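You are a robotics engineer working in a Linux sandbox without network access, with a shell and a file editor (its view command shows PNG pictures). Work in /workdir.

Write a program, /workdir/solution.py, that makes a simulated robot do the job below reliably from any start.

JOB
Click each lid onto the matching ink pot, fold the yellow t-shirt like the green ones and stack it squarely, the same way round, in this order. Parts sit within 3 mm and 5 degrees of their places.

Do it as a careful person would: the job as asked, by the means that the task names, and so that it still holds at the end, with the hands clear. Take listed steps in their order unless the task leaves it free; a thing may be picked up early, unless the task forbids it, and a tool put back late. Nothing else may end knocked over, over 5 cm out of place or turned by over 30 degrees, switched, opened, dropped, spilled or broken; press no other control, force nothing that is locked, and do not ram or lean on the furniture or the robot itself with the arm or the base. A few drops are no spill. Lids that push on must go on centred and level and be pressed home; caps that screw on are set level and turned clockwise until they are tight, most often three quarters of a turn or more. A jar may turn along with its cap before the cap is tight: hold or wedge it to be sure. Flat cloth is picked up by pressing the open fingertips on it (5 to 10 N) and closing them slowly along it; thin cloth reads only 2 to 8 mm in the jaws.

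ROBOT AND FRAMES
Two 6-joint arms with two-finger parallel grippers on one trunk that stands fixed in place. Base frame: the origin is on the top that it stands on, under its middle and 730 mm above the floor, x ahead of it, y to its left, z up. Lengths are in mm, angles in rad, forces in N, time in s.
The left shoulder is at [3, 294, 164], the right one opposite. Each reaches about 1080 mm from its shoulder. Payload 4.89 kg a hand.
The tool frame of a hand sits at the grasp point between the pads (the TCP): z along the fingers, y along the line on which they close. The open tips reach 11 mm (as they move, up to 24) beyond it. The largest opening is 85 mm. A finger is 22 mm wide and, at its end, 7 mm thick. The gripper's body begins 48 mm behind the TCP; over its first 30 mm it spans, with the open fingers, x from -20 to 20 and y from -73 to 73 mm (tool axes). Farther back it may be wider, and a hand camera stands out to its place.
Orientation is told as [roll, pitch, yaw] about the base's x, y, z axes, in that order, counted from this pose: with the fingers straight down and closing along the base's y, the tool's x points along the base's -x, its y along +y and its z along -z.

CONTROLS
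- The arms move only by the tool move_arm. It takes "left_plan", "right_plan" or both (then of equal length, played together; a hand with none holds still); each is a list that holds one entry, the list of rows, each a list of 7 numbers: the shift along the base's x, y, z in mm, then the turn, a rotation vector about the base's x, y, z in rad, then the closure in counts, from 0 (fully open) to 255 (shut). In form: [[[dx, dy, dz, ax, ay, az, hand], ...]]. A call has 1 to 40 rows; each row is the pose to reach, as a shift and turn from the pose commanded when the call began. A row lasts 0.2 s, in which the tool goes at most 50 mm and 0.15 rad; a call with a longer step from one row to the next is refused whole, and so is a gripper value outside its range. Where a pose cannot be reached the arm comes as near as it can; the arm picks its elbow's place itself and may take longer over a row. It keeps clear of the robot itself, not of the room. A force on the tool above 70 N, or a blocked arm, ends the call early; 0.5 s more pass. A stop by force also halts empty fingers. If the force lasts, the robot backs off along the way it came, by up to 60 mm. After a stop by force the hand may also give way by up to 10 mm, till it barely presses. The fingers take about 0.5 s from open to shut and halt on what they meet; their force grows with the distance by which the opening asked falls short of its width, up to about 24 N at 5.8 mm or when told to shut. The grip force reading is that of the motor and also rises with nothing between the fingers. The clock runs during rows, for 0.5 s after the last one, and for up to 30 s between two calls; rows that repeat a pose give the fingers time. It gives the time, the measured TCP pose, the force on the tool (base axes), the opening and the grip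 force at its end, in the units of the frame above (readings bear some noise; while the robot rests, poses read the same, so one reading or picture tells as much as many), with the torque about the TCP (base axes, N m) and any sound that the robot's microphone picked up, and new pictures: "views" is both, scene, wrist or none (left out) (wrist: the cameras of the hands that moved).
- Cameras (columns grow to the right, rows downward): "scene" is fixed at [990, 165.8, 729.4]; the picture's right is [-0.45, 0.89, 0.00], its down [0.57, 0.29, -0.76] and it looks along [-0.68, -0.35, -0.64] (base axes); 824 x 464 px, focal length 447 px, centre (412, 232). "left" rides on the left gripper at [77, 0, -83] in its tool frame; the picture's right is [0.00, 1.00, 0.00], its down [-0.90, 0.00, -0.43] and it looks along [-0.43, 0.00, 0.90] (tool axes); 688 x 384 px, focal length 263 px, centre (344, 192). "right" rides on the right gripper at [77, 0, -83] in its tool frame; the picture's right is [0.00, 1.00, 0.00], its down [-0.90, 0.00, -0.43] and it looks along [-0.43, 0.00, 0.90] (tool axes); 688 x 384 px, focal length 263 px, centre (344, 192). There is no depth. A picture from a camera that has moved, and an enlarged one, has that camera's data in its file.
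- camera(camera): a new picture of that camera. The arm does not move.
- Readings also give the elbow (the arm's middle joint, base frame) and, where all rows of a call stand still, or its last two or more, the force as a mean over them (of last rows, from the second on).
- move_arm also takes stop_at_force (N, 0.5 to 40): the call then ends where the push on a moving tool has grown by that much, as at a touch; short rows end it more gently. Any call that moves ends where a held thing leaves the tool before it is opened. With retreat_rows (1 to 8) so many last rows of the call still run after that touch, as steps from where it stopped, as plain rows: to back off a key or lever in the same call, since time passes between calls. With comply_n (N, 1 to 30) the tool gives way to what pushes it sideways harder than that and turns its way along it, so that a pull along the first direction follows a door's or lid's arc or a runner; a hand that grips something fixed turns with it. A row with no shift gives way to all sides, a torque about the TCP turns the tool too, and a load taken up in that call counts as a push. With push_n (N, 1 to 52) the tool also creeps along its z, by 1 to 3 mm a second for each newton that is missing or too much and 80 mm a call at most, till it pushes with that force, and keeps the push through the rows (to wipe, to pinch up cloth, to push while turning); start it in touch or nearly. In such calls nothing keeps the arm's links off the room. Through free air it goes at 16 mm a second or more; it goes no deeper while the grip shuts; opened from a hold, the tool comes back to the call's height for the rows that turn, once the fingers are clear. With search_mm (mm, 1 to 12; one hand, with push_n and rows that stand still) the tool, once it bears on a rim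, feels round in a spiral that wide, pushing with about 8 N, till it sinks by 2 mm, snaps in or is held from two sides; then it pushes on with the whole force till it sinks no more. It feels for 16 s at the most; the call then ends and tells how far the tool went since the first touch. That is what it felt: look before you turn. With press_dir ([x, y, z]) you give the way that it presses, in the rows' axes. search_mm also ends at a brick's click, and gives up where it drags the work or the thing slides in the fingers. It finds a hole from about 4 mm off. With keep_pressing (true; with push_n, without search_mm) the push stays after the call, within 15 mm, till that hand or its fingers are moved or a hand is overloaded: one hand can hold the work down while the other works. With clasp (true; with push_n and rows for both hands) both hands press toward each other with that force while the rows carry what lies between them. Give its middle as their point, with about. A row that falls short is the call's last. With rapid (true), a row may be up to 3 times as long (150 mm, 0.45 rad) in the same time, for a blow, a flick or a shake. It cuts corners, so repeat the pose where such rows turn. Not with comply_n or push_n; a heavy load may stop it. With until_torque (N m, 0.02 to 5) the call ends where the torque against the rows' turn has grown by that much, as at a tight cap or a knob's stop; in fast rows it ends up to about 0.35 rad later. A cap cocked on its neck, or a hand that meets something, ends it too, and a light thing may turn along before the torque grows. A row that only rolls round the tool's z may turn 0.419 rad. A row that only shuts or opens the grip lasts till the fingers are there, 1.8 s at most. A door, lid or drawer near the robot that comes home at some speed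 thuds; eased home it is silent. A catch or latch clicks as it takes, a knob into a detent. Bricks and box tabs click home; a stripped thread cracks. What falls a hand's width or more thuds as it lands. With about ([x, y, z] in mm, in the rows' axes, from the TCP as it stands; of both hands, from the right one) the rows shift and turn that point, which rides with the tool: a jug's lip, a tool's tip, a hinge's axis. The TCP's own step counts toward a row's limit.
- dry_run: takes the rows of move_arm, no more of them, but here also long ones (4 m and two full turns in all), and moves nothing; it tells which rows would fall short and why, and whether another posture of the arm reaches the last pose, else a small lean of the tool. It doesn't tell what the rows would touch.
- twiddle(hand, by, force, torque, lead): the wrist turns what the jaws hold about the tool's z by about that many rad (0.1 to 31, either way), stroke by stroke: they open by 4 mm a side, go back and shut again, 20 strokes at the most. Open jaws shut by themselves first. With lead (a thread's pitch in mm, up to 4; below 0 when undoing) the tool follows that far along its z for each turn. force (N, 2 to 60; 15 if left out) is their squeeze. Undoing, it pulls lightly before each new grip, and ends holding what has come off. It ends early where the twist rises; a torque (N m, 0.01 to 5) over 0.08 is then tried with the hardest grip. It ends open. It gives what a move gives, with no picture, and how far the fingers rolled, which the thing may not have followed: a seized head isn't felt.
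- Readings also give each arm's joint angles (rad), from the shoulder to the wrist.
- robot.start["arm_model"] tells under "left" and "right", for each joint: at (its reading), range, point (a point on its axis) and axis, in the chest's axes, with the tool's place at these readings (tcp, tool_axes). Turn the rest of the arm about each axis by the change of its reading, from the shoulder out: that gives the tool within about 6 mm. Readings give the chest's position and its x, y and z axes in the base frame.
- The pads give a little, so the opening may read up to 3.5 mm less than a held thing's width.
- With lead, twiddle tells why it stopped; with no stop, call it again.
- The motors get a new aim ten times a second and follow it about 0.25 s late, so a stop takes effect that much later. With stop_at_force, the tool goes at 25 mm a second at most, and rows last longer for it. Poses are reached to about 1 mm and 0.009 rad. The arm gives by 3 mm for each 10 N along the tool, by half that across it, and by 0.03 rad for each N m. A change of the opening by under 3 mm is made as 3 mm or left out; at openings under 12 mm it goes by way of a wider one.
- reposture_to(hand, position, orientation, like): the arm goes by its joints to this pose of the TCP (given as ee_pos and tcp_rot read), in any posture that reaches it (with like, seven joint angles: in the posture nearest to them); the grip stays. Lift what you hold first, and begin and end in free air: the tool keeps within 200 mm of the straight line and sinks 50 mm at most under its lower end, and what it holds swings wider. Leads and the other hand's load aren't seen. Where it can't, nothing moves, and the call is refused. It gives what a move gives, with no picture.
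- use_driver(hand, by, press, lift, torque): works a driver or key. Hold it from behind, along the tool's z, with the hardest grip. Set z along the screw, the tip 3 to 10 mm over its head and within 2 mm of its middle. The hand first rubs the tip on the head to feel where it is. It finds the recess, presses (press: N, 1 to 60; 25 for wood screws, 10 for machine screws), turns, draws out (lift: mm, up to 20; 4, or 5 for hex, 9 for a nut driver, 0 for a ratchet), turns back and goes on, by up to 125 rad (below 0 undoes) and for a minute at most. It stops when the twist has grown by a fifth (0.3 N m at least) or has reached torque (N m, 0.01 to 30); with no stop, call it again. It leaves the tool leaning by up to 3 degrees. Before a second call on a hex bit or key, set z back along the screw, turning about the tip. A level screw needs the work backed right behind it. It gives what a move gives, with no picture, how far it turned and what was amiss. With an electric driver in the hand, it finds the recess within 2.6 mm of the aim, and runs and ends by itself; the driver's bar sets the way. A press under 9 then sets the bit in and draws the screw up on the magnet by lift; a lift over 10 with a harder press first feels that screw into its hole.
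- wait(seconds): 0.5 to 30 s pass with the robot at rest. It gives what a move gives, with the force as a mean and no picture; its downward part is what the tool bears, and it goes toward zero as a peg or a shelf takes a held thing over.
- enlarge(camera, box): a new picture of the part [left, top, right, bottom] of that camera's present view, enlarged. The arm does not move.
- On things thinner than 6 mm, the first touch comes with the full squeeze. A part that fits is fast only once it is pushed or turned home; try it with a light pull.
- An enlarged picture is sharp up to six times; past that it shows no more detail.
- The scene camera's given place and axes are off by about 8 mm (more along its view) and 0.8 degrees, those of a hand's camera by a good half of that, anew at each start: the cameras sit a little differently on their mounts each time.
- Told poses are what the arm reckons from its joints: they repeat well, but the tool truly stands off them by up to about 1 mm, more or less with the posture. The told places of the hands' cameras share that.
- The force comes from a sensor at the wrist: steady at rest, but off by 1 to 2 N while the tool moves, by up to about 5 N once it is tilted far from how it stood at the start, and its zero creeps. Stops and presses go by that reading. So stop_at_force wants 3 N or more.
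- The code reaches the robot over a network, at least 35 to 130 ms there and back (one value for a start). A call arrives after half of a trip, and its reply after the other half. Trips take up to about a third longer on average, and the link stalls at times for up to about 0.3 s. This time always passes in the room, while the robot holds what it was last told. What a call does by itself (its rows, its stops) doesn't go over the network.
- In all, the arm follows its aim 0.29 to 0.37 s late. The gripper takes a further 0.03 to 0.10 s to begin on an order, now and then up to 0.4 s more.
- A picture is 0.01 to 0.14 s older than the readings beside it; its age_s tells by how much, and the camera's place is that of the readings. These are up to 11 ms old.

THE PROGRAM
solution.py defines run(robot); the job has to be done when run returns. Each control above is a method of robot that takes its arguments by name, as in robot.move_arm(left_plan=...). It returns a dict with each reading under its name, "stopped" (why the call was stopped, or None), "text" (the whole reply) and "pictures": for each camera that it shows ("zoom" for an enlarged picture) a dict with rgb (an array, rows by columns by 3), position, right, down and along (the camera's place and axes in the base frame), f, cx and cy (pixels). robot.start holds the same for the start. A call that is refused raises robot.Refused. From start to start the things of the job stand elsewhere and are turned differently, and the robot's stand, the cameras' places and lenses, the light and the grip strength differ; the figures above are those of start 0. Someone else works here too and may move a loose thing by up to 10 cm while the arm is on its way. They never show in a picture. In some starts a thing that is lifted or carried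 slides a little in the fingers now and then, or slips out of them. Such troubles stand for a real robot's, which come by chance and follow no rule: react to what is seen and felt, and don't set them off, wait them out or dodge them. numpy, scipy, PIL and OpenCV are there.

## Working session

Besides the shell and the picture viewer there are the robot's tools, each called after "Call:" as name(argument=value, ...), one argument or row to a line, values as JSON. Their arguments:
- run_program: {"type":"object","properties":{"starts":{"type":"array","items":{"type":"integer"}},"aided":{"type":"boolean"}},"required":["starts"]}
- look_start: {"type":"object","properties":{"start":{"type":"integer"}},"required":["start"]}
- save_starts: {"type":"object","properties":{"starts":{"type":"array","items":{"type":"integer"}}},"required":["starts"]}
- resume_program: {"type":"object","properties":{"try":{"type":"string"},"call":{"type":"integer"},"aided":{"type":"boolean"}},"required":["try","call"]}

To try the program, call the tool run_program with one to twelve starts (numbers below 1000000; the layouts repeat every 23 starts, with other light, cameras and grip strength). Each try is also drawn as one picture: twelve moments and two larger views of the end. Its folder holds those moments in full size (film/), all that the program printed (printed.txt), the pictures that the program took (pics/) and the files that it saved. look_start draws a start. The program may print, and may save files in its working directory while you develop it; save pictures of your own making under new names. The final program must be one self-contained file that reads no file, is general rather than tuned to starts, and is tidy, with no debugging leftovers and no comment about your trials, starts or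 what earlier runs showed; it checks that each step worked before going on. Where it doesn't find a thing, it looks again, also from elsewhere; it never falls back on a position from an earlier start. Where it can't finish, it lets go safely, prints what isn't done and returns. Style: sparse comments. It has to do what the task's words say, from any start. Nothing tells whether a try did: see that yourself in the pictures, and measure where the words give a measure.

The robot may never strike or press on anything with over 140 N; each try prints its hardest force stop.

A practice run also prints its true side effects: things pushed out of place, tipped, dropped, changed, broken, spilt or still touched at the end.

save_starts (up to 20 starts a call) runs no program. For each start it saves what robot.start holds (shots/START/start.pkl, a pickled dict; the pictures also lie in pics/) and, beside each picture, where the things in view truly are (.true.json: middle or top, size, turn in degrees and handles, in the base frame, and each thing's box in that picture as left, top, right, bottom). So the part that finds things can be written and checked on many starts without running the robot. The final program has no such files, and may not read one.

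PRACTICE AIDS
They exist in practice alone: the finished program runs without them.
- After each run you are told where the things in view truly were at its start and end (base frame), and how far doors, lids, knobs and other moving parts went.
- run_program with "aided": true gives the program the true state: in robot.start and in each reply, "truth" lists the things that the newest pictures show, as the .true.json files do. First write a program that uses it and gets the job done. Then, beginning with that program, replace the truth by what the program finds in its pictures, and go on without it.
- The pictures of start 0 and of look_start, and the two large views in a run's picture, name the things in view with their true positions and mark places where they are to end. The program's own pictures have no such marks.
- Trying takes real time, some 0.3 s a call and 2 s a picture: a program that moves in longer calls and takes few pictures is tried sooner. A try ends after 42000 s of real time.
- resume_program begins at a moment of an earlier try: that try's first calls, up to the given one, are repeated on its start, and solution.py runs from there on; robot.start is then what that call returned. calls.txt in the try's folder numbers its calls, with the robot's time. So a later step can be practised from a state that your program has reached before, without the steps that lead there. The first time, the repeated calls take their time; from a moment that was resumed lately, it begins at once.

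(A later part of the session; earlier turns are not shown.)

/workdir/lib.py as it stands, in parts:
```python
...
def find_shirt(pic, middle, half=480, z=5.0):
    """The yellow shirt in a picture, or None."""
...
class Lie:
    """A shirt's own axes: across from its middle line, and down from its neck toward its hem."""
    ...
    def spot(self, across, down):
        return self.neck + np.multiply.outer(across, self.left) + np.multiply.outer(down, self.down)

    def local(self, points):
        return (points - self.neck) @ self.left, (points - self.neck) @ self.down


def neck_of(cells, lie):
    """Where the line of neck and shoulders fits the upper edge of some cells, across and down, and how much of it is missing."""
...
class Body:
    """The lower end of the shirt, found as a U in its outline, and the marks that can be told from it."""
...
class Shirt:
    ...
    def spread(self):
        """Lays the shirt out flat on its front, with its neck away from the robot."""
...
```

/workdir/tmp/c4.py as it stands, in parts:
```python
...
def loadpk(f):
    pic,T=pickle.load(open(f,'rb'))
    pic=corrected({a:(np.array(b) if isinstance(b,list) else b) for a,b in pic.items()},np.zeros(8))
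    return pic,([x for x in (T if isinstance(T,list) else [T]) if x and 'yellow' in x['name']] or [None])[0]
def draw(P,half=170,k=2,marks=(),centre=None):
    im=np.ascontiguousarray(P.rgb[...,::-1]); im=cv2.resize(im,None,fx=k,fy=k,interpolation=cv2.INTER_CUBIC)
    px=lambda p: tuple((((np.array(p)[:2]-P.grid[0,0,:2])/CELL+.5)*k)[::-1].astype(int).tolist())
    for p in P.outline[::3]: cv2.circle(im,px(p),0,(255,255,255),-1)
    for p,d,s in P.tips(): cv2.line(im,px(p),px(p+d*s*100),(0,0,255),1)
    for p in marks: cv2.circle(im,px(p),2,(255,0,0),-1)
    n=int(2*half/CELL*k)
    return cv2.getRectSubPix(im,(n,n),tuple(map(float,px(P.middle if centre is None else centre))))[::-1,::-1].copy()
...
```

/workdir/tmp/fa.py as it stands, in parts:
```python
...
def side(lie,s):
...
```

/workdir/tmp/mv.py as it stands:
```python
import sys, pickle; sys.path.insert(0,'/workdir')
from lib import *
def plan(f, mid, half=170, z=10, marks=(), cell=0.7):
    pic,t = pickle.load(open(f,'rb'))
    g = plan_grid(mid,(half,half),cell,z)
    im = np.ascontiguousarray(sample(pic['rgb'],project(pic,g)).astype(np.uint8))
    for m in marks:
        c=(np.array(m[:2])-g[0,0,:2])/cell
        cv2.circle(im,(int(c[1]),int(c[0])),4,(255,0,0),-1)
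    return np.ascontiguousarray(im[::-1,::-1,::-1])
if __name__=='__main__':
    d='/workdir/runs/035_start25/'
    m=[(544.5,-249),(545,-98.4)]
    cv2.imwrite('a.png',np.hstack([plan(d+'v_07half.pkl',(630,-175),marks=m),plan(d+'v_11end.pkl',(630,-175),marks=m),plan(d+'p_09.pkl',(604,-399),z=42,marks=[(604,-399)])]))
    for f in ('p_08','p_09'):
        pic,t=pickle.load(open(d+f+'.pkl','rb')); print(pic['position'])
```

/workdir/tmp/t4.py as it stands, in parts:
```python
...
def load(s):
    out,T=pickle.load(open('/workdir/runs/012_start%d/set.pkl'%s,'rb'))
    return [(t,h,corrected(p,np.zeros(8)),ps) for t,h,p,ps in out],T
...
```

View /workdir/tmp/a.png

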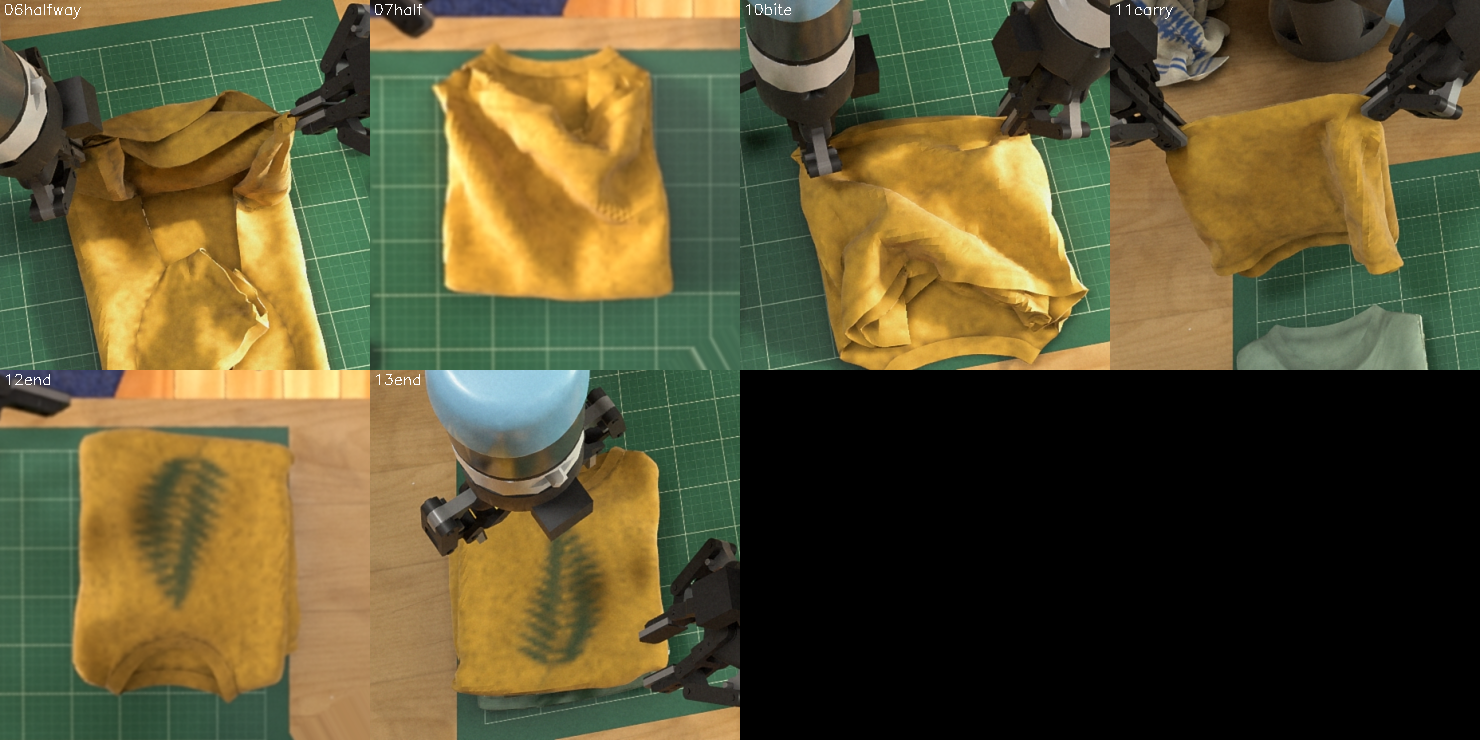

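```bash
cd /workdir; cd tmp; python - <<'E'
import re,glob
for d in sorted(glob.glob('/workdir/runs/033_start*')):
    out=[]
    for l in open(d+'/log.txt'):
        if '] pinch' in l:
            m=re.findall(r"'(l|r)\w+': \(array\(\[([^]]*)\]\), array\(\[([^]]*)\]\), ([\d.]+)\)",l)
            out.append('/'.join('%s'%(w) for h,s,t,w in m))
        elif '] look' in l: out.append(l.split()[3][:2])
        elif '] strip' in l: out.append('W%.0f'%float(l.split()[3]))
    print(d[-7:],' '.join(out))
E
python grid.py 033 2,4,1,25,36,13 "skip=0,cols=9,size=160" >/dev/null 2>&1; cat grid.py; ls ../runs | grep 033
```

```text
_start0 sp 3.6 sp 6.8/7.2 T T 4.0/3.6 sp 3.2/4.0 sp 3.6/3.2 sp 2.9/4.0 sp 2.9/2.5
_start1 sp 3.8 sp 8.0/4.9 T T 2.8/2.4 sp 3.5/3.5 si 3.8/3.5 si W195 4.5/3.1 ha 3.8/8.0 en en
start12 sp 4.5 sp 7.2/4.5 T T 2.5/2.5 sp 2.5/2.5 sp 4.5/2.5 sp sp 4.8/3.2 sp sp 4.0
start13 sp 7.1 sp 8.4/7.6 T 3.6/2.3 sp 4.0/3.6 si 2.7/3.1 si W195 2.7/3.1 ha 4.4/4.4 en en en en en
start15 sp 2.0 sp 6.2/6.6 T 4.7/3.9 sp 2.7/3.1 si 3.1/3.9 si W192 2.0/2.0 ha 2.7/4.3 en en
_start2 sp 3.2 sp 7.6/7.2 T 3.2/2.5 sp 3.2/2.9 sp 2.1/2.5 sp 5.5/3.6 si 2.5/3.6 si W193 2.9/2.5 ha 4.4/7.6 en en
start25 sp 4.4 sp 4.4/4.4 T 2.7/2.3 sp 4.0/2.7 si 3.6/2.1 si W194 4.4/3.1 ha 6.7/4.4 en en en en en
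_start3 sp 4.3 sp 7.5/4.3 T 4.1/2.9 sp 2.9/4.1 si 3.2/3.2 si W189 3.2/4.1 ha 6.4/8.1 en en
start36 sp 3.5 sp 4.0/4.8 T 3.2/2.5 sp 3.2/3.2 si 2.8/2.8 si W191 2.5/2.0 ha 6.8/4.8 en en
_start4 sp 3.5 sp 6.4/5.5 T 5.2/2.9 sp 4.1/4.1 sp 2.3/2.3 sp 3.2/2.9 si 3.2/3.5 si W202 4.9/2.3 ha 6.4/4.1 en en
_start8 sp 3.6 sp 6.9/4.5 T T 3.3/2.7 sp 3.6/2.7 sp 3.3/3.3 sp 2.4/4.8 sp 2.1/3.6
_start9 sp 7.7 sp 4.4/8.0 T 4.1/3.2 sp 2.7/3.6 si 6.0/3.6 si W198 2.7/4.1 ha 6.8/7.7 en en
from c4 import *
import glob
def grid(run,starts,skip=0,size=260,half=290,cols=6,pat='v_*.pkl'):
    ims=[]
    for s in starts:
        row=[]
        for f in sorted(glob.glob('../runs/%s_start%d/%s'%(run,s,pat)))[skip:]:
            pic,t=loadpk(f); P=find_shirt(pic,t['centre'] if t else [480,-280,0],z=50. if 'end' in f else 5.)
            if P is None: continue
            h=160 if any(k in f for k in ('end','half','heap')) else 230 if 'drag' in f else half
            im=cv2.resize(draw(P,half=h,k=2,marks=t['own_corners']+[t['neck']] if t else ()),(size,size),interpolation=cv2.INTER_AREA)
            cv2.putText(im,'%d %s'%(s,f.split('/v_')[-1][:-4]),(3,13),0,.45,(255,255,255),1); row.append(im)
        ims+=row
    while len(ims)%cols: ims.append(0*ims[0])
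    cv2.imwrite('a.png',np.vstack([np.hstack(ims[i:i+cols]) for i in range(0,len(ims),cols)]))
if __name__=='__main__':
    grid(sys.argv[1],eval('[%s]'%sys.argv[2]),**eval('dict(%s)'%(sys.argv[3] if len(sys.argv)>3 else '')))
033_start0
033_start1
033_start12
033_start13
033_start15
033_start2
033_start25
033_start3
033_start36
033_start4
033_start8
033_start9
```

```bash
cd /workdir/tmp; python - <<'E'
from grid import *
import re
ims=[]
for s in (12,8,0,2,4,1,25):
    fs=sorted(glob.glob('../runs/033_start%d/v_*.pkl'%s))
    T=[i for i,f in enumerate(fs) if 'T.' in f][-1]
    row=[]
    for f in [f for f in fs[T:] if re.search('T|spread',f.split('/')[-1])][:4]:
        pic,t=loadpk(f); P=find_shirt(pic,t['centre'],z=5.)
        im=cv2.resize(draw(P,half=270,k=2,marks=t['own_corners']+[t['neck']]),(215,215),interpolation=cv2.INTER_AREA)
        cv2.putText(im,'%d %s z%d'%(s,f.split('/v_')[-1][:-4],t['top_z']),(3,13),0,.45,(255,255,255),1); row.append(im)
    row+=[0*row[0]]*(4-len(row)); ims.append(np.vstack(row))
cv2.imwrite('a.png',np.hstack(ims))
E
```

```text
(no output)
```

View /workdir/tmp/a.png

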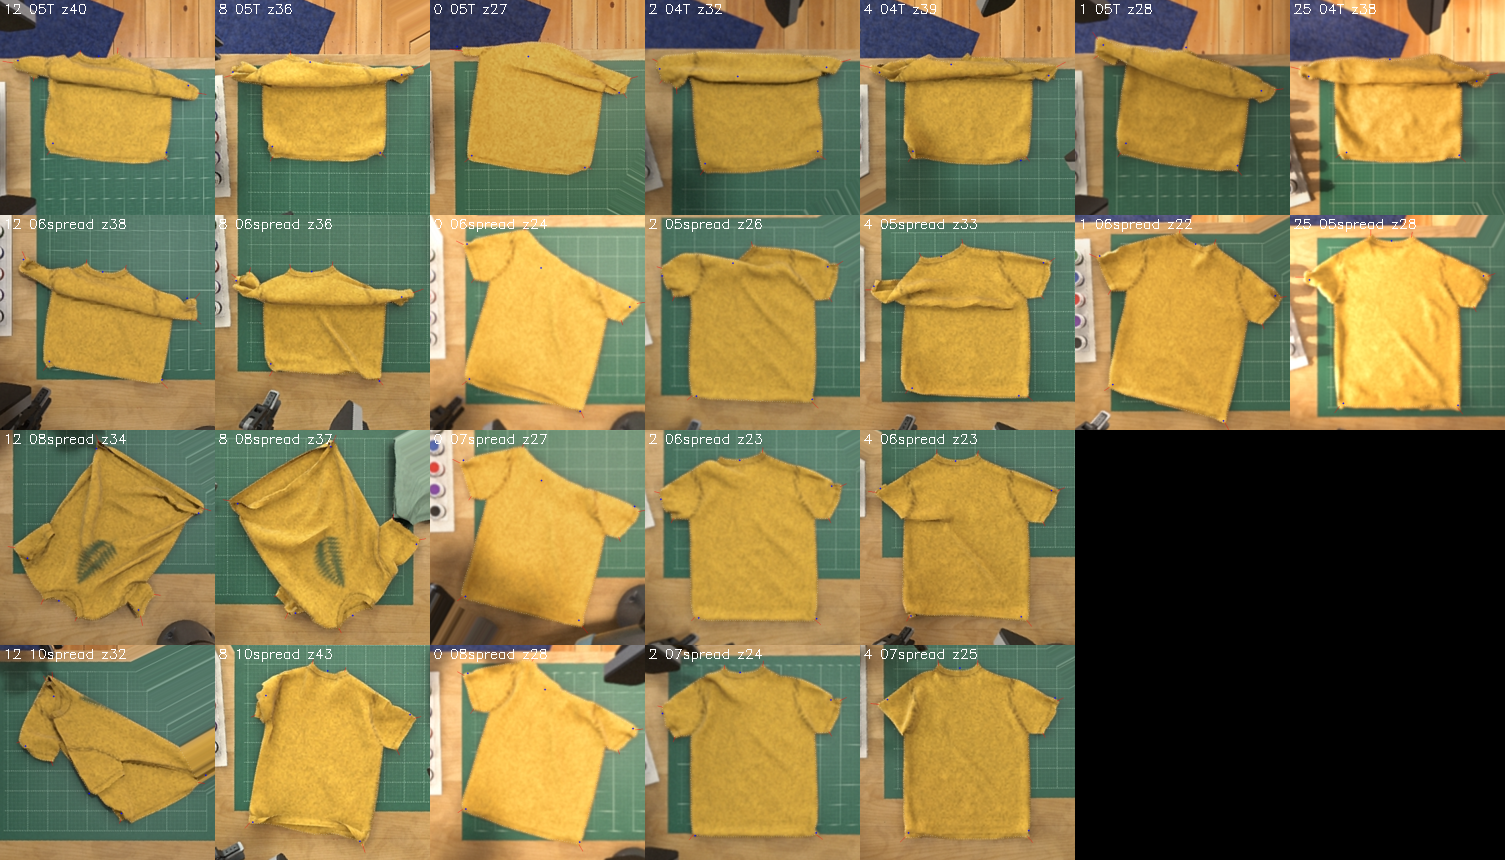

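```bash
cd /workdir/tmp; diff <(grep -n -A22 "^def lay_ways" ../old/src_032/f_shirt.py | cut -d- -f2-) <(grep -n -A22 "^def lay_ways" ../src/f_shirt.py| cut -d- -f2-) | grep '^<' | cut -c1-200; grep -n "lay_ways(picks, facing, end, goal" -B2 ../old/src_032/g_job.py | cut -c1-220; grep -n "BACK" ../runs/032_start2/solution.py | cut -c1-200; python - <<'E'
from grid import *
import re
ims=[]
for d in sorted(glob.glob('../runs/032_start*')):
    s=int(d.split('start')[-1]); fs=sorted(glob.glob(d+'/v_*.pkl'))
    T=[i for i,f in enumerate(fs) if 'T.' in f]
    if not T: continue
    T=[i for i in T if i<T[0]+3][-1]
    f=fs[T+1]
    pic,t=loadpk(f); P=find_shirt(pic,t['centre'],z=5.)
    im=cv2.resize(draw(P,half=260,k=2,marks=t['own_corners']+[t['neck']]),(250,250),interpolation=cv2.INTER_AREA)
    cv2.putText(im,'%d %s z%d'%(s,f.split('/v_')[-1][:-4],t['top_z']),(3,13),0,.45,(255,255,255),1); ims.append(im)
ims+=[0*ims[0]]*(-len(ims)%6)
cv2.imwrite('a.png',np.vstack([np.hstack(ims[i:i+6]) for i in range(0,len(ims),6)]))
E
```

```text
< 5:def lay_ways(picks, facing, end, angle, over, hang, span, skews=(0, 0), back=None):
<     With over, the hands go on across where the cloth lay. With back, they turn round above the end and come down so far
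<     before it, which leaves there what hangs in front."""
<     run = hang + 55 if back is None else hang - 75
<     last = [(run, 12, 0.6)] if back is None else [(run, 145, 0.3), (run - back, 12, 0.6)]
<                        ((0, hang + 30, 0.3), (35, hang - 5, 0.3), (110, hang - 55, 0.3), *last))])
168-        for cost, goal in self.goals:
169-            end = goal.spot(-15, max(-35.0, goal.local(self.table.brink(goal, -35 - max(0, 20 - BACK)))[1]))
170:            choices += [(cost + 3 * abs(a) + 3 * abs(b), self.plan(lay_ways(picks, facing, end, goal.angle + np.pi, True, 325, 450, (a, b), BACK),
1589:LAND, BACK, SPAN, TRIES = 62.0, 60.0, 425.0, 8
1750:            end = goal.spot(-15, max(-35.0, goal.local(self.table.brink(goal, -35 - max(0, 20 - BACK)))[1]))
1751:            choices += [(cost + 3 * abs(a) + 3 * abs(b), self.plan(lay_ways(picks, facing, end, goal.angle + np.pi, True, 325, 450, (a, b), BACK),
1763:                self.draw_back(goal, hem, min(260.0, down.min() + HEM[1] + 35 + max(0, 20 - BACK) - goal.local((hem[1] + hem[-1]) / 2)[1]), 100)
2104:    global BACK, TRIES
2106:    BACK = {2: 0., 4: 0., 25: 110., 9: 110., 36: -60., 12: -60.}.get(n, 60.)
```

View /workdir/tmp/a.png

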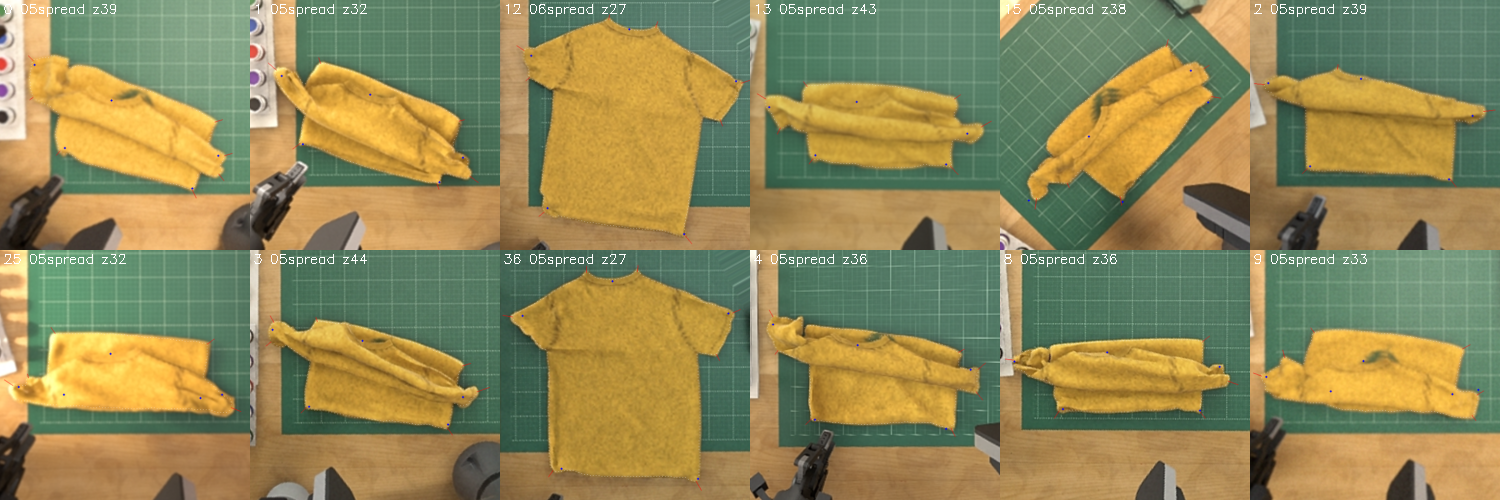

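```bash
cd /workdir/tmp; python - <<'E' 2>&1 | grep -v Warn
from mv import *
import glob,re
cols=[]
for d in sorted(glob.glob('../runs/033_start*')):
    h=sorted(glob.glob(d+'/v_*half.pkl'))
    if not h: continue
    s=sorted(glob.glob(d+'/v_*side.pkl'))[-1]
    pic,t=pickle.load(open(s,'rb')); a=plan(s,t[0]['centre'][:2],half=240,cell=1.7); z1=t[0]['top_z']
    pic,t=pickle.load(open(h[-1],'rb')); b=plan(h[-1],t[0]['centre'][:2],half=145,cell=1.7)
    k=(a.shape[1]-b.shape[1])//2; a=np.ascontiguousarray(a[:,k:k+b.shape[1]])
    cv2.putText(a,'%s z%d'%(d.split('start')[-1],z1),(3,13),0,.45,(255,255,255),1); cv2.putText(b,'z%d'%t[0]['top_z'],(3,13),0,.45,(255,255,255),1)
    cols.append(np.vstack([a,b]))
    f=sorted(glob.glob(d+'/v_*spread.pkl'))[-1]; pic,t=pickle.load(open(f,'rb')); B=Body(find_shirt(pic,t[0]['centre']))
    lie=Lie(B.lie.spot(0,B.lie.local((B.hem[1]+B.hem[-1])/2)[1]-435),B.lie.angle)
    print(d[-7:],np.round(neck_of(B.shirt.points*[1,1,0],lie)),round(B.hidden),round(B.span),B.shirt.area,[re.sub(r'array|np.float64|[\[\]()]','',l.strip()).split('pile')[1].replace('  ',' ')[:60] for l in open(d+'/log.txt') if '] pile' in l][-1:])
cv2.imwrite('a.png',np.hstack(cols))
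E
```

```text
_start1 [ 0. 14.  5.] 16 470 140948.0 [' 499.8, -422.4, 352.0, 220, 186, 0.0 497.0, -417.0, -7.0, 49']
start13 [ 2. 26.  7.] 36 442 133408.0 [' 553.7, -457.8, 2.9, 223, 182, 0.0 550.0, -451.0, 3.0, 550.0']
start15 [ 0. 29.  2.] 28 466 135320.0 [' 675.5, -242.4, 46.0, 212, 179, 0.0 684.0, -250.0, 46.0, 687']
_start2 [-2. 16.  4.] 16 446 140332.0 [' 575.7, -410.6, 360.0, 222, 192, 0.0 569.0, -403.0, 2.0, 569']
start25 [ 0. 10.  3.] 17 462 136308.0 [' 573.7, -405.9, 360.0, 222, 196, 0.0 574.0, -401.0, 3.0, 574']
_start3 [-4. 31.  6.] 30 468 134236.0 [' 473.2, -438.2, 363.0, 219, 190, 0.0 472.0, -440.0, 2.0, 473']
start36 [ 0. 11.  3.] 16 455 139464.0 [' 576.4, -410.7, 363.8, 222, 205, 0.0 571.0, -417.0, 3.0, 570']
_start4 [0. 7. 4.] 9 448 140820.0 [' 588.6, -390.3, 360.9, 220, 189, 0.0 593.0, -388.0, 3.0, 592']
_start9 [ 0. 34. 16.] 48 446 128816.0 [' 583.2, -432.3, 362.0, 228, 187, 0.0 578.0, -436.0, 4.0, 576']
```

View /workdir/tmp/a.png

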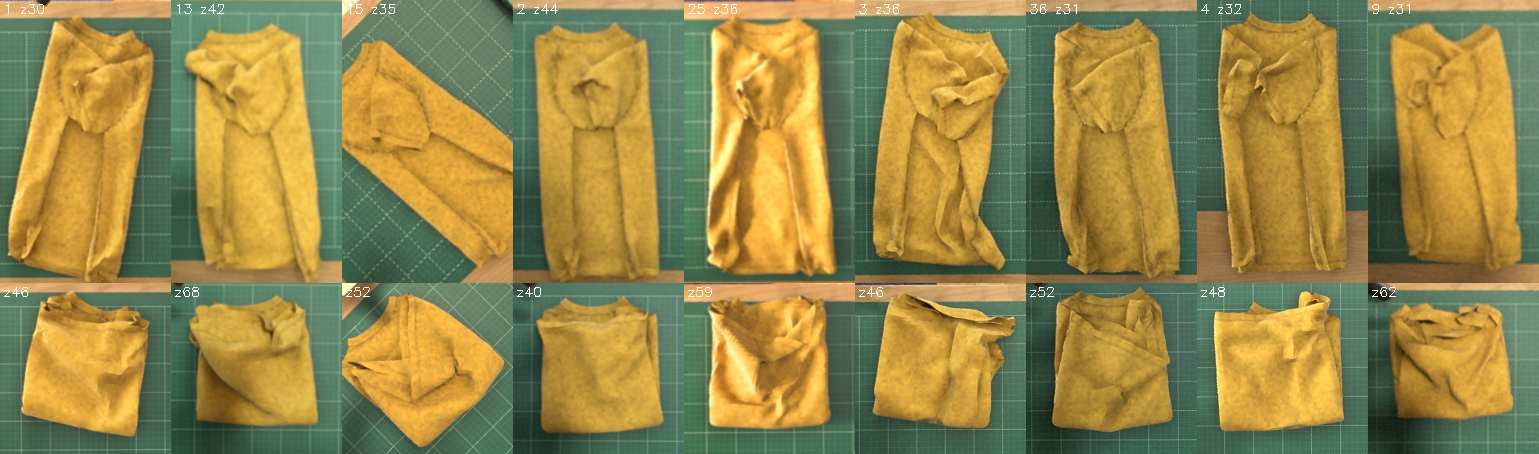

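```bash
cd /workdir; grep -rhoE "[^']*(left the|leaves the|slipped|lost|no longer)[^']*" runs/*/log.txt | sed -E 's/[0-9]+/N/g' | sort | uniq -c | sort -rn | head -5; cat src/c_lids.py; cat src/x9.py
```

```text
      2 stopped in row N (left hand): the held thing left the tool; the commanded pose is now the measured one
      1 [N] k t=N.N stopped in row N (left hand): the held thing left the tool; the commanded pose is now the measured one [N.N, N.N, N.N] w N.N F [N.N, -N.N, -N.N] T [N.N, N.N, N.N] ink [N,N,N] tN gree[N,N,N] tN blue[N,N,N] tN red [N,N,N] tN purp[N,N,N] tN blac[N,N,N] tN


# ---------------------------------------------------------------- closing the pots

TIP_HOLDING, TIP_SHUT = 23.4, 24.3
PITCHES = (0.0, 0.25, 0.5, 0.75)
STUDY = ((0.1, 0, 0), (0.45, -2.1, -1.2), (0.45, 0, 0), (0.45, 2.1, 1.2), (0.5, 3.1, 0), (0.3, 1, -0.6), (0.3, -1, 2), (0.2, 2, -2))
SURVEY = ((430, 130), (200, 200), (660, 100), (400, -150), (400, 400), (150, 50))


def lid_grasp(top, normal, yaw, pitch):
    """The pose that holds a lid by its sides; a leaning hand takes it with the pads' lower corners."""
    r = tip_to(normal) @ tool(yaw, pitch)
    inset = 8 * min(1, pitch / 0.6)
    return top + normal * (-8.5 + (11 - inset) * np.sin(pitch)) - TIP_HOLDING * r[:, 2] + inset * r[:, 0], r


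def hover(p, r):
    return p - 80 * r[:, 2] - 8 * r[:, 0]


class Pots:
    def __init__(self, arms):
        self.arms = arms
        self.pots, self.lids, self.was, self.order, self.closed = {}, {}, {}, [], set()
        self.normal, self.looks = Z, 0

    def along(self):
        return unit(self.pots[self.order[-1]] - self.pots[self.order[0]])

    def off_strip(self, p):
        d = (p - self.pots[self.order[2]])[..., :2]
        along = unit(self.along()[:2])
        return norm(d - np.clip(dot(d, along), -110, 110)[..., None] * along)

    def note_lids(self, rounds):
        for _, colour, centre, _, quality in sorted(rounds, key=lambda f: (f[0] == "lid", f[4])):
            if quality > 0.7 and colour not in self.closed and 25 < self.off_strip(centre) < 450:
                if colour not in self.lids or norm((self.lids[colour][0] - centre)[:2]) > 8:
                    self.lids[colour] = at(centre, HEIGHT["lid"]), Z

    def study(self, hand, middle, along):
        """Looks at the strip from several sides, which also tells the error of the hand's camera."""
        slots = middle + PITCH * np.arange(-4, 5)[:, None] * along
        spin = heading(middle - BASES[hand])
        votes, row, seen, rounds, views = np.zeros((9, 5)), slice(2, 7), [], [], 0
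        for slant, side, extra in STUDY:
            if views >= 4 and np.all(votes[row].max(1) > 1.4):
                break
            if not self.arms.view(slots[row][2], 300, (hand,), slant, spin + side, spin + extra):
                continue
            pic = self.arms.picture(hand)
            found = [f for f in find_rounds(pic, middle, (300, 300)) if f[4] > 0.7]
            pots = [(norm(slots - f[2]).argmin(), f) for f in found if f[0] == "pot" and norm(slots - f[2]).min() < 20]
            for k, f in pots:
                votes[k, list(HUES).index(f[1])] += f[4]
            seen += [(f[:2], pic, f[2]) for f in found]
            rounds += found
            views += len(pots) >= 2
            row = max((slice(k, k + 5) for k in (2, 1, 3, 0, 4)), key=lambda part: votes[part].max(0).sum())
        places, ranks = slots[row], linear_sum_assignment(-votes[row])
        if views < 3 or np.any(votes[row][ranks] == 0):
            return False
        self.order = [list(HUES)[k] for k in ranks[1]]
        self.pots = dict(zip(self.order, places))
        self.note_lids(rounds)
        known = {"pot": self.pots, "lid": {colour: lid[0] for colour, lid in self.lids.items()}}
        seen = [s for s in seen if s[0][1] in known[s[0][0]] and norm(s[2] - known[s[0][0]][s[0][1]]) < 20]
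        error, true = calibrate(seen, self.order)
        self.arms.mount[hand] = self.arms.mount[hand] + error
        keys = [key for key, _, _ in seen]
        sure = [k for k, colour in enumerate(self.order) if keys.count(("pot", colour)) > 1]
        if len(sure) < 3:
            return False
        step, first = np.polyfit(sure, [true["pot", self.order[k]] for k in sure], 1)
        self.pots = {colour: first + k * step for k, colour in enumerate(self.order)}
        self.lids.update({colour: (at(p, 14), Z) for (kind, colour), p in true.items() if kind == "lid" and keys.count((kind, colour)) > 1})
        say('study', hand, views, len(seen), error[:3], error[6:] * 100, first, step, len(self.lids))  # dev
        return True

    def survey(self):
        for spot in SURVEY * 2:
            hand = self.arms.view(at(spot, 20), 480)
            strip = hand and find_strip(find_rounds(self.arms.picture(hand), spot, (450, 450)))
            if strip and self.study("left", *strip[:2]):
                self.study("right", self.pots[self.order[2]], self.along())
                return
        raise Unfinished("the ink pots were not found")

    def follow_strip(self, hands):
        """Finds the strip again, with or without lids on it."""
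        for distance, slant, side in ((330, 0.2, 0), (330, 0.45, 2), (450, 0.45, -2)):
            middle = self.pots[self.order[2]]
            hand = self.arms.view(middle, distance, hands, slant, side)
            if not hand:
                continue
            pic = self.arms.picture(hand)
            rounds = [(self.order.index(f[1]), on_plane(pic, project(pic, f[2]), middle[2] + 2 * (f[0] == "lid")))
                      for f in find_rounds(pic, middle, (280, 280)) if (f[0] == "lid") == (f[1] in self.closed)]
            lines = [(p - i * (q - p) / (j - i), (q - p) / (j - i)) for i, p in rounds for j, q in rounds
                     if i < j and abs(norm(q - p) / (j - i) - PITCH) < 3]
            support = [len({k for k, p in rounds if norm(first + k * step - p) < 5}) for first, step in lines]
            if support and max(support) >= 3:
                first, step = lines[int(np.argmax(support))]
                self.pots = {colour: at(first + k * step, middle[2]) for k, colour in enumerate(self.order)}
                return

    def measure_lid(self, hand, colour, guess, heights=()):
        """Measures a lid near a guess in a close picture, and notes it if it is there."""
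        pic = self.arms.close_up(hand, guess, 34 + 8 * len(heights))
        guesses = [guess] + [on_plane(pic, project(pic, guess), z) for z in heights]
        top, normal, merit = max((fit_lid(pic, g, np.eye(3), np.array([8, 8, 5, 0.4, 0.4])) for g in guesses), key=lambda f: f[2])
        face = sample(pic["rgb"], project(pic, top + np.array([4.0, 8, 12, 16])[:, None, None] * (RING @ tip_to(normal).T)))
        tints = {c: np.percentile(tint(face, c), 80) for c in HUES if c != "black"}
        shown = max(tints, key=tints.get) if max(tints.values()) > 0.2 else "black"
        say('lid', colour, shown, hand, top, round(np.degrees(np.arccos(normal[2])), 1), round(merit, 2), 'err', self.arms.err(colour, top, normal))  # dev
        snap('lid_%s_%d' % (colour, self.arms.last['time_s']), pic)  # dev
        if merit < 0.47 or shown not in (colour, "black"):
            return False
        self.lids[colour] = top, normal if normal[2] < np.cos(0.12) else Z
        return True

    def spot_lid(self, hand, colour, spot, span):
        """Looks for a lid in all that a hand's camera sees."""
        pic = self.arms.picture(hand)
        rounds = find_rounds(pic, spot, (span, span))
        self.note_lids([f for f in rounds if f[1] != colour and f[0] == "lid" and f[4] > 0.8])
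        guesses = [on_plane(pic, project(pic, f[2]), 13) for f in sorted(rounds, key=lambda f: -f[4])
                   if f[1] == colour and (f[0] == "lid" or self.off_strip(f[2]) > 25)]
        return any(self.measure_lid(hand, colour, guess, (28, 43)) for guess in guesses[:2])

    def search_lid(self, colour, near):
        """Looks for a lid where it was last, round the strip and then all over the table."""
        middle = self.pots[self.order[2]]
        around = [(middle + 170 * level(heading(self.along()) + a), 330) for a in (1.3, -1.3, 0, 3.1, 2.2, -2.2)]
        spots = [(near, 260), (near, 330)] + around + [(spot, 430) for spot in SURVEY]
        for spot, distance in spots:
            self.looks += 1
            hand = self.arms.view(at(spot, 10), distance, HANDS, 0.3, 2.4 * self.looks)
            if hand and self.spot_lid(hand, colour, spot, distance):
                return True
        return False

    def finger_room(self, colour, p, r):
        corners = np.array([p + r @ [x, s * y, z] for x in (-11, 0, 11) for s in (-1, 1) for y, z in ((26, 21), (34, 21), (40, 0))])
        others = [norm((corners - top)[:, :2]).min() - 18 for c, (top, _) in self.lids.items() if c != colour]
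        return min(self.off_strip(corners).min() - 20, 5 * corners[:, 2].min(), *others)

    def set_downs(self, hand, top, normal, pitch, yaws):
        """The best way to bring a held lid to a place: its cost, the yaw and the other arm's parking."""
        poses = [lid_grasp(top, normal, yaw, pitch) for yaw, _ in yaws]
        cost, parking = self.arms.rate(hand, np.array([[hover(p, r), p] for p, r in poses]), np.array([[r] for _, r in poses]))
        cost = cost + [extra for _, extra in yaws]
        return cost.min(), yaws[cost.argmin()][0], parking[cost.argmin()]

    def pot_yaws(self):
        return [(heading(self.along()) + flip + off, 2 * off ** 2) for flip in (0, np.pi) for off in (0, -0.3, 0.3, -0.6, 0.6)]

    def choose_grasp(self, colour, top, normal):
        """Hand, yaw, pitch and parking for a lid, and whether it has to be passed on to the other hand."""
        yaws = np.arange(24) * np.pi / 12
        choices = []
        for hand in HANDS:
            for pitch in PITCHES:
                poses = [lid_grasp(top, normal, yaw, pitch) for yaw in yaws]
                cost, parking = self.arms.rate(hand, np.array([[hover(p, r), p] for p, r in poses]),
                                               np.array([[r] for _, r in poses]))
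                spare = np.array([self.finger_room(colour, p, r) for p, r in poses])
                cost = cost + (np.maximum(8 - spare, 0) / 5) ** 2 + 3 * pitch + 0.5 * (hand == "right")
                cost += 40 * (np.cos(yaws) * normal[1] - np.sin(yaws) * normal[0]) ** 2
                cost += 0.15 * np.abs(wrap(yaws - heading(self.along()), np.pi))
                k = cost.argmin()
                if np.isfinite(cost[k]):
                    direct = self.set_downs(hand, self.pots[colour] + 3 * Z, Z, pitch, self.pot_yaws())[0]
                    choices.append((cost[k] + min(direct, 8), hand, yaws[k], pitch, parking[k], direct > 8))
        return min(choices)[1:] if choices else None

    def holding(self, hand):
        return 31 < self.arms.width(hand) < 41

    def approach(self, colour):
        """Brings a hand over a lid and measures it from there; gives the grasp."""
        arms = self.arms
        for _ in range(5):
            if colour not in self.lids and not self.search_lid(colour, self.was.get(colour, self.pots[colour])):
                raise Unfinished(f"the {colour} lid was not found")
            top, normal = self.lids.pop(colour)
            self.was[colour] = top
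            choice = self.choose_grasp(colour, top, normal)
            if not choice:
                continue
            hand, yaw, pitch, parking, _ = choice
            p, r = lid_grasp(top, normal, yaw, pitch)
            if not arms.enter(hand, hover(p, r), r, parking, counts(52)):
                continue
            if self.measure_lid(hand, colour, top) or self.spot_lid(hand, colour, top, 200):
                if norm(self.lids[colour][0] - top) < 9 and self.lids[colour][1] @ normal > np.cos(0.1):
                    return choice
        return None

    def pick(self, colour, hand, yaw, pitch):
        """Takes a lid; gives its top and its normal in the tool's axes."""
        arms = self.arms
        top, normal = self.lids[colour]
        p, r = lid_grasp(top, normal, yaw, pitch)
        arms.go(hand, (p + 22 * normal, r))
        if arms.go(hand, (p, r), step=6, stop_at_force=6) or norm(arms.pos(hand) - p) < 5:
            arms.go(hand, (arms.aim[hand][0] + bool(arms.last["stopped"]) * 2 * Z, r), (None, r, 255))
        arms.go(hand, (p + 25 * normal, r), (hover(p, r), r), step=25)
        say('picked', hand, np.degrees([yaw, pitch]), arms.width(hand), odd(arms.last))  # dev
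        if not self.holding(hand):
            arms.go(hand, (hover(p, r), r, counts(52)))
            return None
        del self.lids[colour]
        return r.T @ (top - p), r.T @ normal

    def set_aside(self, colour, hand, pitch, held, facing):
        """Puts a held lid down on the table, where both hands reach it."""
        arms = self.arms
        middle = self.pots[self.order[2]]
        spots = [at(middle + d * level(heading([450, -150] - middle[:2]) + a), 12) for d in (130, 180) for a in (0, 0.5, -0.5)]
        spot = max(spots, key=lambda s: min([70, self.off_strip(s)] + [norm(s - lid[0]) for lid in self.lids.values()]))
        _, yaw, parking = self.set_downs(hand, spot, Z, pitch, [(a, 0) for a in np.arange(12) * np.pi / 6])
        p, r = lid_grasp(spot, Z, yaw, pitch)
        if arms.enter(hand, hover(p, r), r, parking):
            r = turn(np.cross(r @ facing, Z)) @ r
            p = spot - r @ held
            arms.go(hand, (p + 18 * Z, r))
            arms.go(hand, (p - 8 * Z, r), step=3, stop_at_force=3)
            arms.go(hand, (None, r, counts(52)), (hover(p, r), r))
        self.lids[colour] = spot, Z

    def line_up(self, colour, hand, held, facing):
        """Measures the pot's rim and the held lid in one picture; gives the lid's place in the hand, or None."""
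        arms = self.arms
        tcp, axes = arms.pose(hand)
        pic = arms.close_up(hand, 0.4 * self.pots[colour] + 0.6 * (tcp + axes @ held), 54)
        frame = np.stack([np.cross(axes[:, 1], axes @ facing), axes[:, 1], axes @ facing], 1)
        top, up, merit = fit_lid(pic, tcp + axes @ held, frame, np.array([9, 2.5, 5, 0.4, 0.08]), 0.01)
        rim, tilt, quality = fit_round([pic], "pot", colour, self.pots[colour], self.normal, (0.3, 2.0))
        say('seat', colour, 'rim', rim - self.pots[colour], round(np.degrees(np.arccos(tilt[2])), 1), round(quality, 2), 'lid', axes.T @ (top - tcp) - held, np.degrees(axes.T @ up - facing)[:2], round(merit, 2), 'err', arms.err(colour, top, up), arms.perr(self.order.index(colour), rim))  # dev
        snap('seat_%s_%d' % (colour, arms.last['time_s']), pic)  # dev
        if quality < 0.6 or abs(rim[2] - self.pots[colour][2]) > 8:
            self.follow_strip((hand,))
            return None
        shift = at(rim - self.pots[colour], 0)
        self.pots = {c: place + shift for c, place in self.pots.items()}
        self.pots[colour], self.normal = rim, tilt if tilt[2] < np.cos(0.05) else Z
        return (axes.T @ (top - tcp), axes.T @ up) if merit > 0.45 else (held, facing)

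    def lower(self, hand, p, r, held):
        """Lowers a held lid toward its seated pose; on the rim it rocks a little, and then tries beside it."""
        arms, normal = self.arms, self.normal
        rim = 6.8
        arms.go(hand, (p + 20 * normal, r))
        for shift in ((0, 0), (0, 2), (0, -2), (2, 0), (-2, 0)):
            aim = p + np.cross(normal, np.cross(r @ [*shift, 0], normal))
            arms.go(hand, *[(aim + (rim + 5) * normal, r)] * 3)
            aim = aim - np.cross(normal, np.cross(arms.pos(hand) - aim, normal)).clip(-1.5, 1.5)
            arms.go(hand, (aim + (rim + 4) * normal, r), (aim - 8 * normal, r), step=2, stop_at_force=3.5)
            height = (arms.pos(hand) - p) @ normal
            say('touch', shift, round(height, 1), odd(arms.last)[1:])  # dev
            if not arms.last["stopped"] or not self.holding(hand) or height > 12:
                break
            rim = max(rim, height)
            if height > rim - 4.8:
                mouth = r @ held - 10 * normal
                rocks = [turn(0.07 * (k < 14) * tip_to(normal) @ level(k * np.pi / 4)) for k in range(16)]
                arms.follow({hand: [(arms.aim[hand][0] + mouth - rock @ mouth, rock @ r, 255) for rock in rocks]},
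                            push_n=6, press_dir=(-normal).tolist())
                height = (arms.pos(hand) - p) @ normal
                say('rocked', round(height, 1), odd(arms.last))  # dev
            if arms.heard("snap") or height < rim - 4 and self.holding(hand):
                return True
            arms.go(hand, (arms.pos(hand) + (rim + 5 - height) * normal, r))
        arms.go(hand, (p + 35 * normal, r))
        return False

    def seat(self, colour, hand, pitch, held, facing):
        """Sets a held lid on its pot, and lets go only if it has sunk over the neck; gives its top."""
        arms = self.arms
        arms.sounds.clear()
        for attempt in range(3):
            yaws = self.pot_yaws()
            _, yaw, parking = self.set_downs(hand, self.pots[colour] + 3 * Z, self.normal, pitch, yaws[attempt // 2::1 + attempt // 2])
            p, r = lid_grasp(self.pots[colour] + 3 * Z, self.normal, yaw, pitch)
            arms.enter(hand, hover(p, r), r, parking)
            if not self.holding(hand):
                return None
            place = self.line_up(colour, hand, held, facing)
            if place is None:
                continue
            held, facing = place
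            r = tip_to(self.normal) @ tool(yaw, pitch)
            skew = np.cross(r @ facing, self.normal)
            if norm(skew) > 0.35:
                break
            r = turn(r[:, 1] * (skew @ r[:, 1]) * (norm(skew) > 0.04)) @ r
            if self.lower(hand, self.pots[colour] + 3 * self.normal - r @ held, r, held):
                top = arms.pos(hand) + arms.rot(hand) @ held
                arms.go(hand, (None, None, counts(48)), (None, None), (arms.aim[hand][0] + 30 * self.normal,))
                return top
        if self.holding(hand):
            self.set_aside(colour, hand, pitch, held, facing)
        return None

    def press(self, top, hands):
        """Presses a seated lid with the shut fingertips till it clicks."""
        arms, normal = self.arms, self.normal
        shapes = [(yaw, pitch) for pitch in (0.0, 0.15, 0.3, 0.5) for yaw in np.arange(24) * np.pi / 12]
        r = np.array([tip_to(normal) @ tool(*shape) for shape in shapes])
        pitches = np.array(shapes)[:, 1]
        p = top - TIP_SHUT * r[..., 2] + 11 * (pitches > 0)[:, None] * r[..., 0]
        choices = []
        for rank, hand in enumerate(hands):
            cost, parking = arms.rate(hand, np.stack([p + 25 * normal, p], 1), r[:, None])
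            cost = cost + 4 * pitches + (pitches > 0) + rank
            choices.append((cost.min(), hand, cost.argmin(), parking[cost.argmin()]))
        _, hand, k, parking = min(choices)
        p, r = p[k], r[k]
        if hand != hands[0] or parking or norm(arms.pos(hand) - p) > 60 or norm(rotvec(r @ arms.rot(hand).T)) > 0.6:
            arms.go(hands[0], (arms.pos(hands[0]) + 50 * Z,))
            if not arms.enter(hand, p + 60 * normal, r, parking, 255):
                return False
        arms.go(hand, (p + 20 * normal, r, 255), (p + 7 * normal, r))
        arms.go(hand, (p - 8 * normal, r), step=2, stop_at_force=4)
        for push in (28, 42, 52, 60, 66) if arms.last["stopped"] else ():
            if push <= 52:
                arms.follow({hand: [(*arms.aim[hand], 255)] * 6}, push_n=push, press_dir=(-normal).tolist())
            else:
                deeper = arms.aim[hand][0] - 0.3 * (push - arms.force(hand) @ normal) * normal
                arms.go(hand, *[(deeper, r)] * 3, step=1)
            say('press', hand, np.degrees(pitches[k]), push, arms.pos(hand) - p, arms.force(hand), odd(arms.last))  # dev
            if arms.heard("snap"):
                break
        arms.go(hand, (p + 5 * normal, r), (p + 70 * normal, r), step=25)
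        return arms.heard("snap")

    def close(self, colour):
        for _ in range(7):
            grasp = self.approach(colour)
            if not grasp:
                continue
            hand, yaw, pitch, _, relay = grasp
            held = self.pick(colour, hand, yaw, pitch)
            if held and relay:
                self.set_aside(colour, hand, pitch, *held)
            top = self.seat(colour, hand, pitch, *held) if held and not relay else None
            if top is not None:
                self.closed.add(colour)
                if self.press(top, (hand, OTHER[hand])):
                    return True
                self.follow_strip(HANDS)
                return self.press(self.pots[colour] + 3 * Z, (hand, OTHER[hand]))
        return False


def close_pots(arms):
    """Clicks the lids on; gives the colours that are not done."""
    pots = Pots(arms)
    pots.survey()
    return [colour for colour in pots.order if not pots.close(colour)]

def quick(robot):
    A = Arms(Spy(robot))
    t = truth(robot.start, 'ink pot strip')[0]
    S = Shirt(A, [np.array(t['centre']) + 52 * k * level(np.radians(t['yaw'] - 90)) for k in range(-2, 3)])
    S.survey()
    return A, S
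def run(robot):
    global SHORT, TRIES, HEMEND, BITE
    n = start_no(); TRIES = 6
    if n in (2, 4, 0, 1): SHORT = 50.
    if n in (2, 25, 13, 15, 3, 12): HEMEND, BITE = 24., 37.
    else: HEMEND, BITE = 36., 46.
    try:
        A, S = quick(robot)
        body = S.spread()
        S.stack(S.fold_half(S.fold_sides(body), body.lie))
    except Exception:
        import traceback
        say(traceback.format_exc()[-700:])
    say('end t=%.0f' % S.arms.last['time_s'])
```

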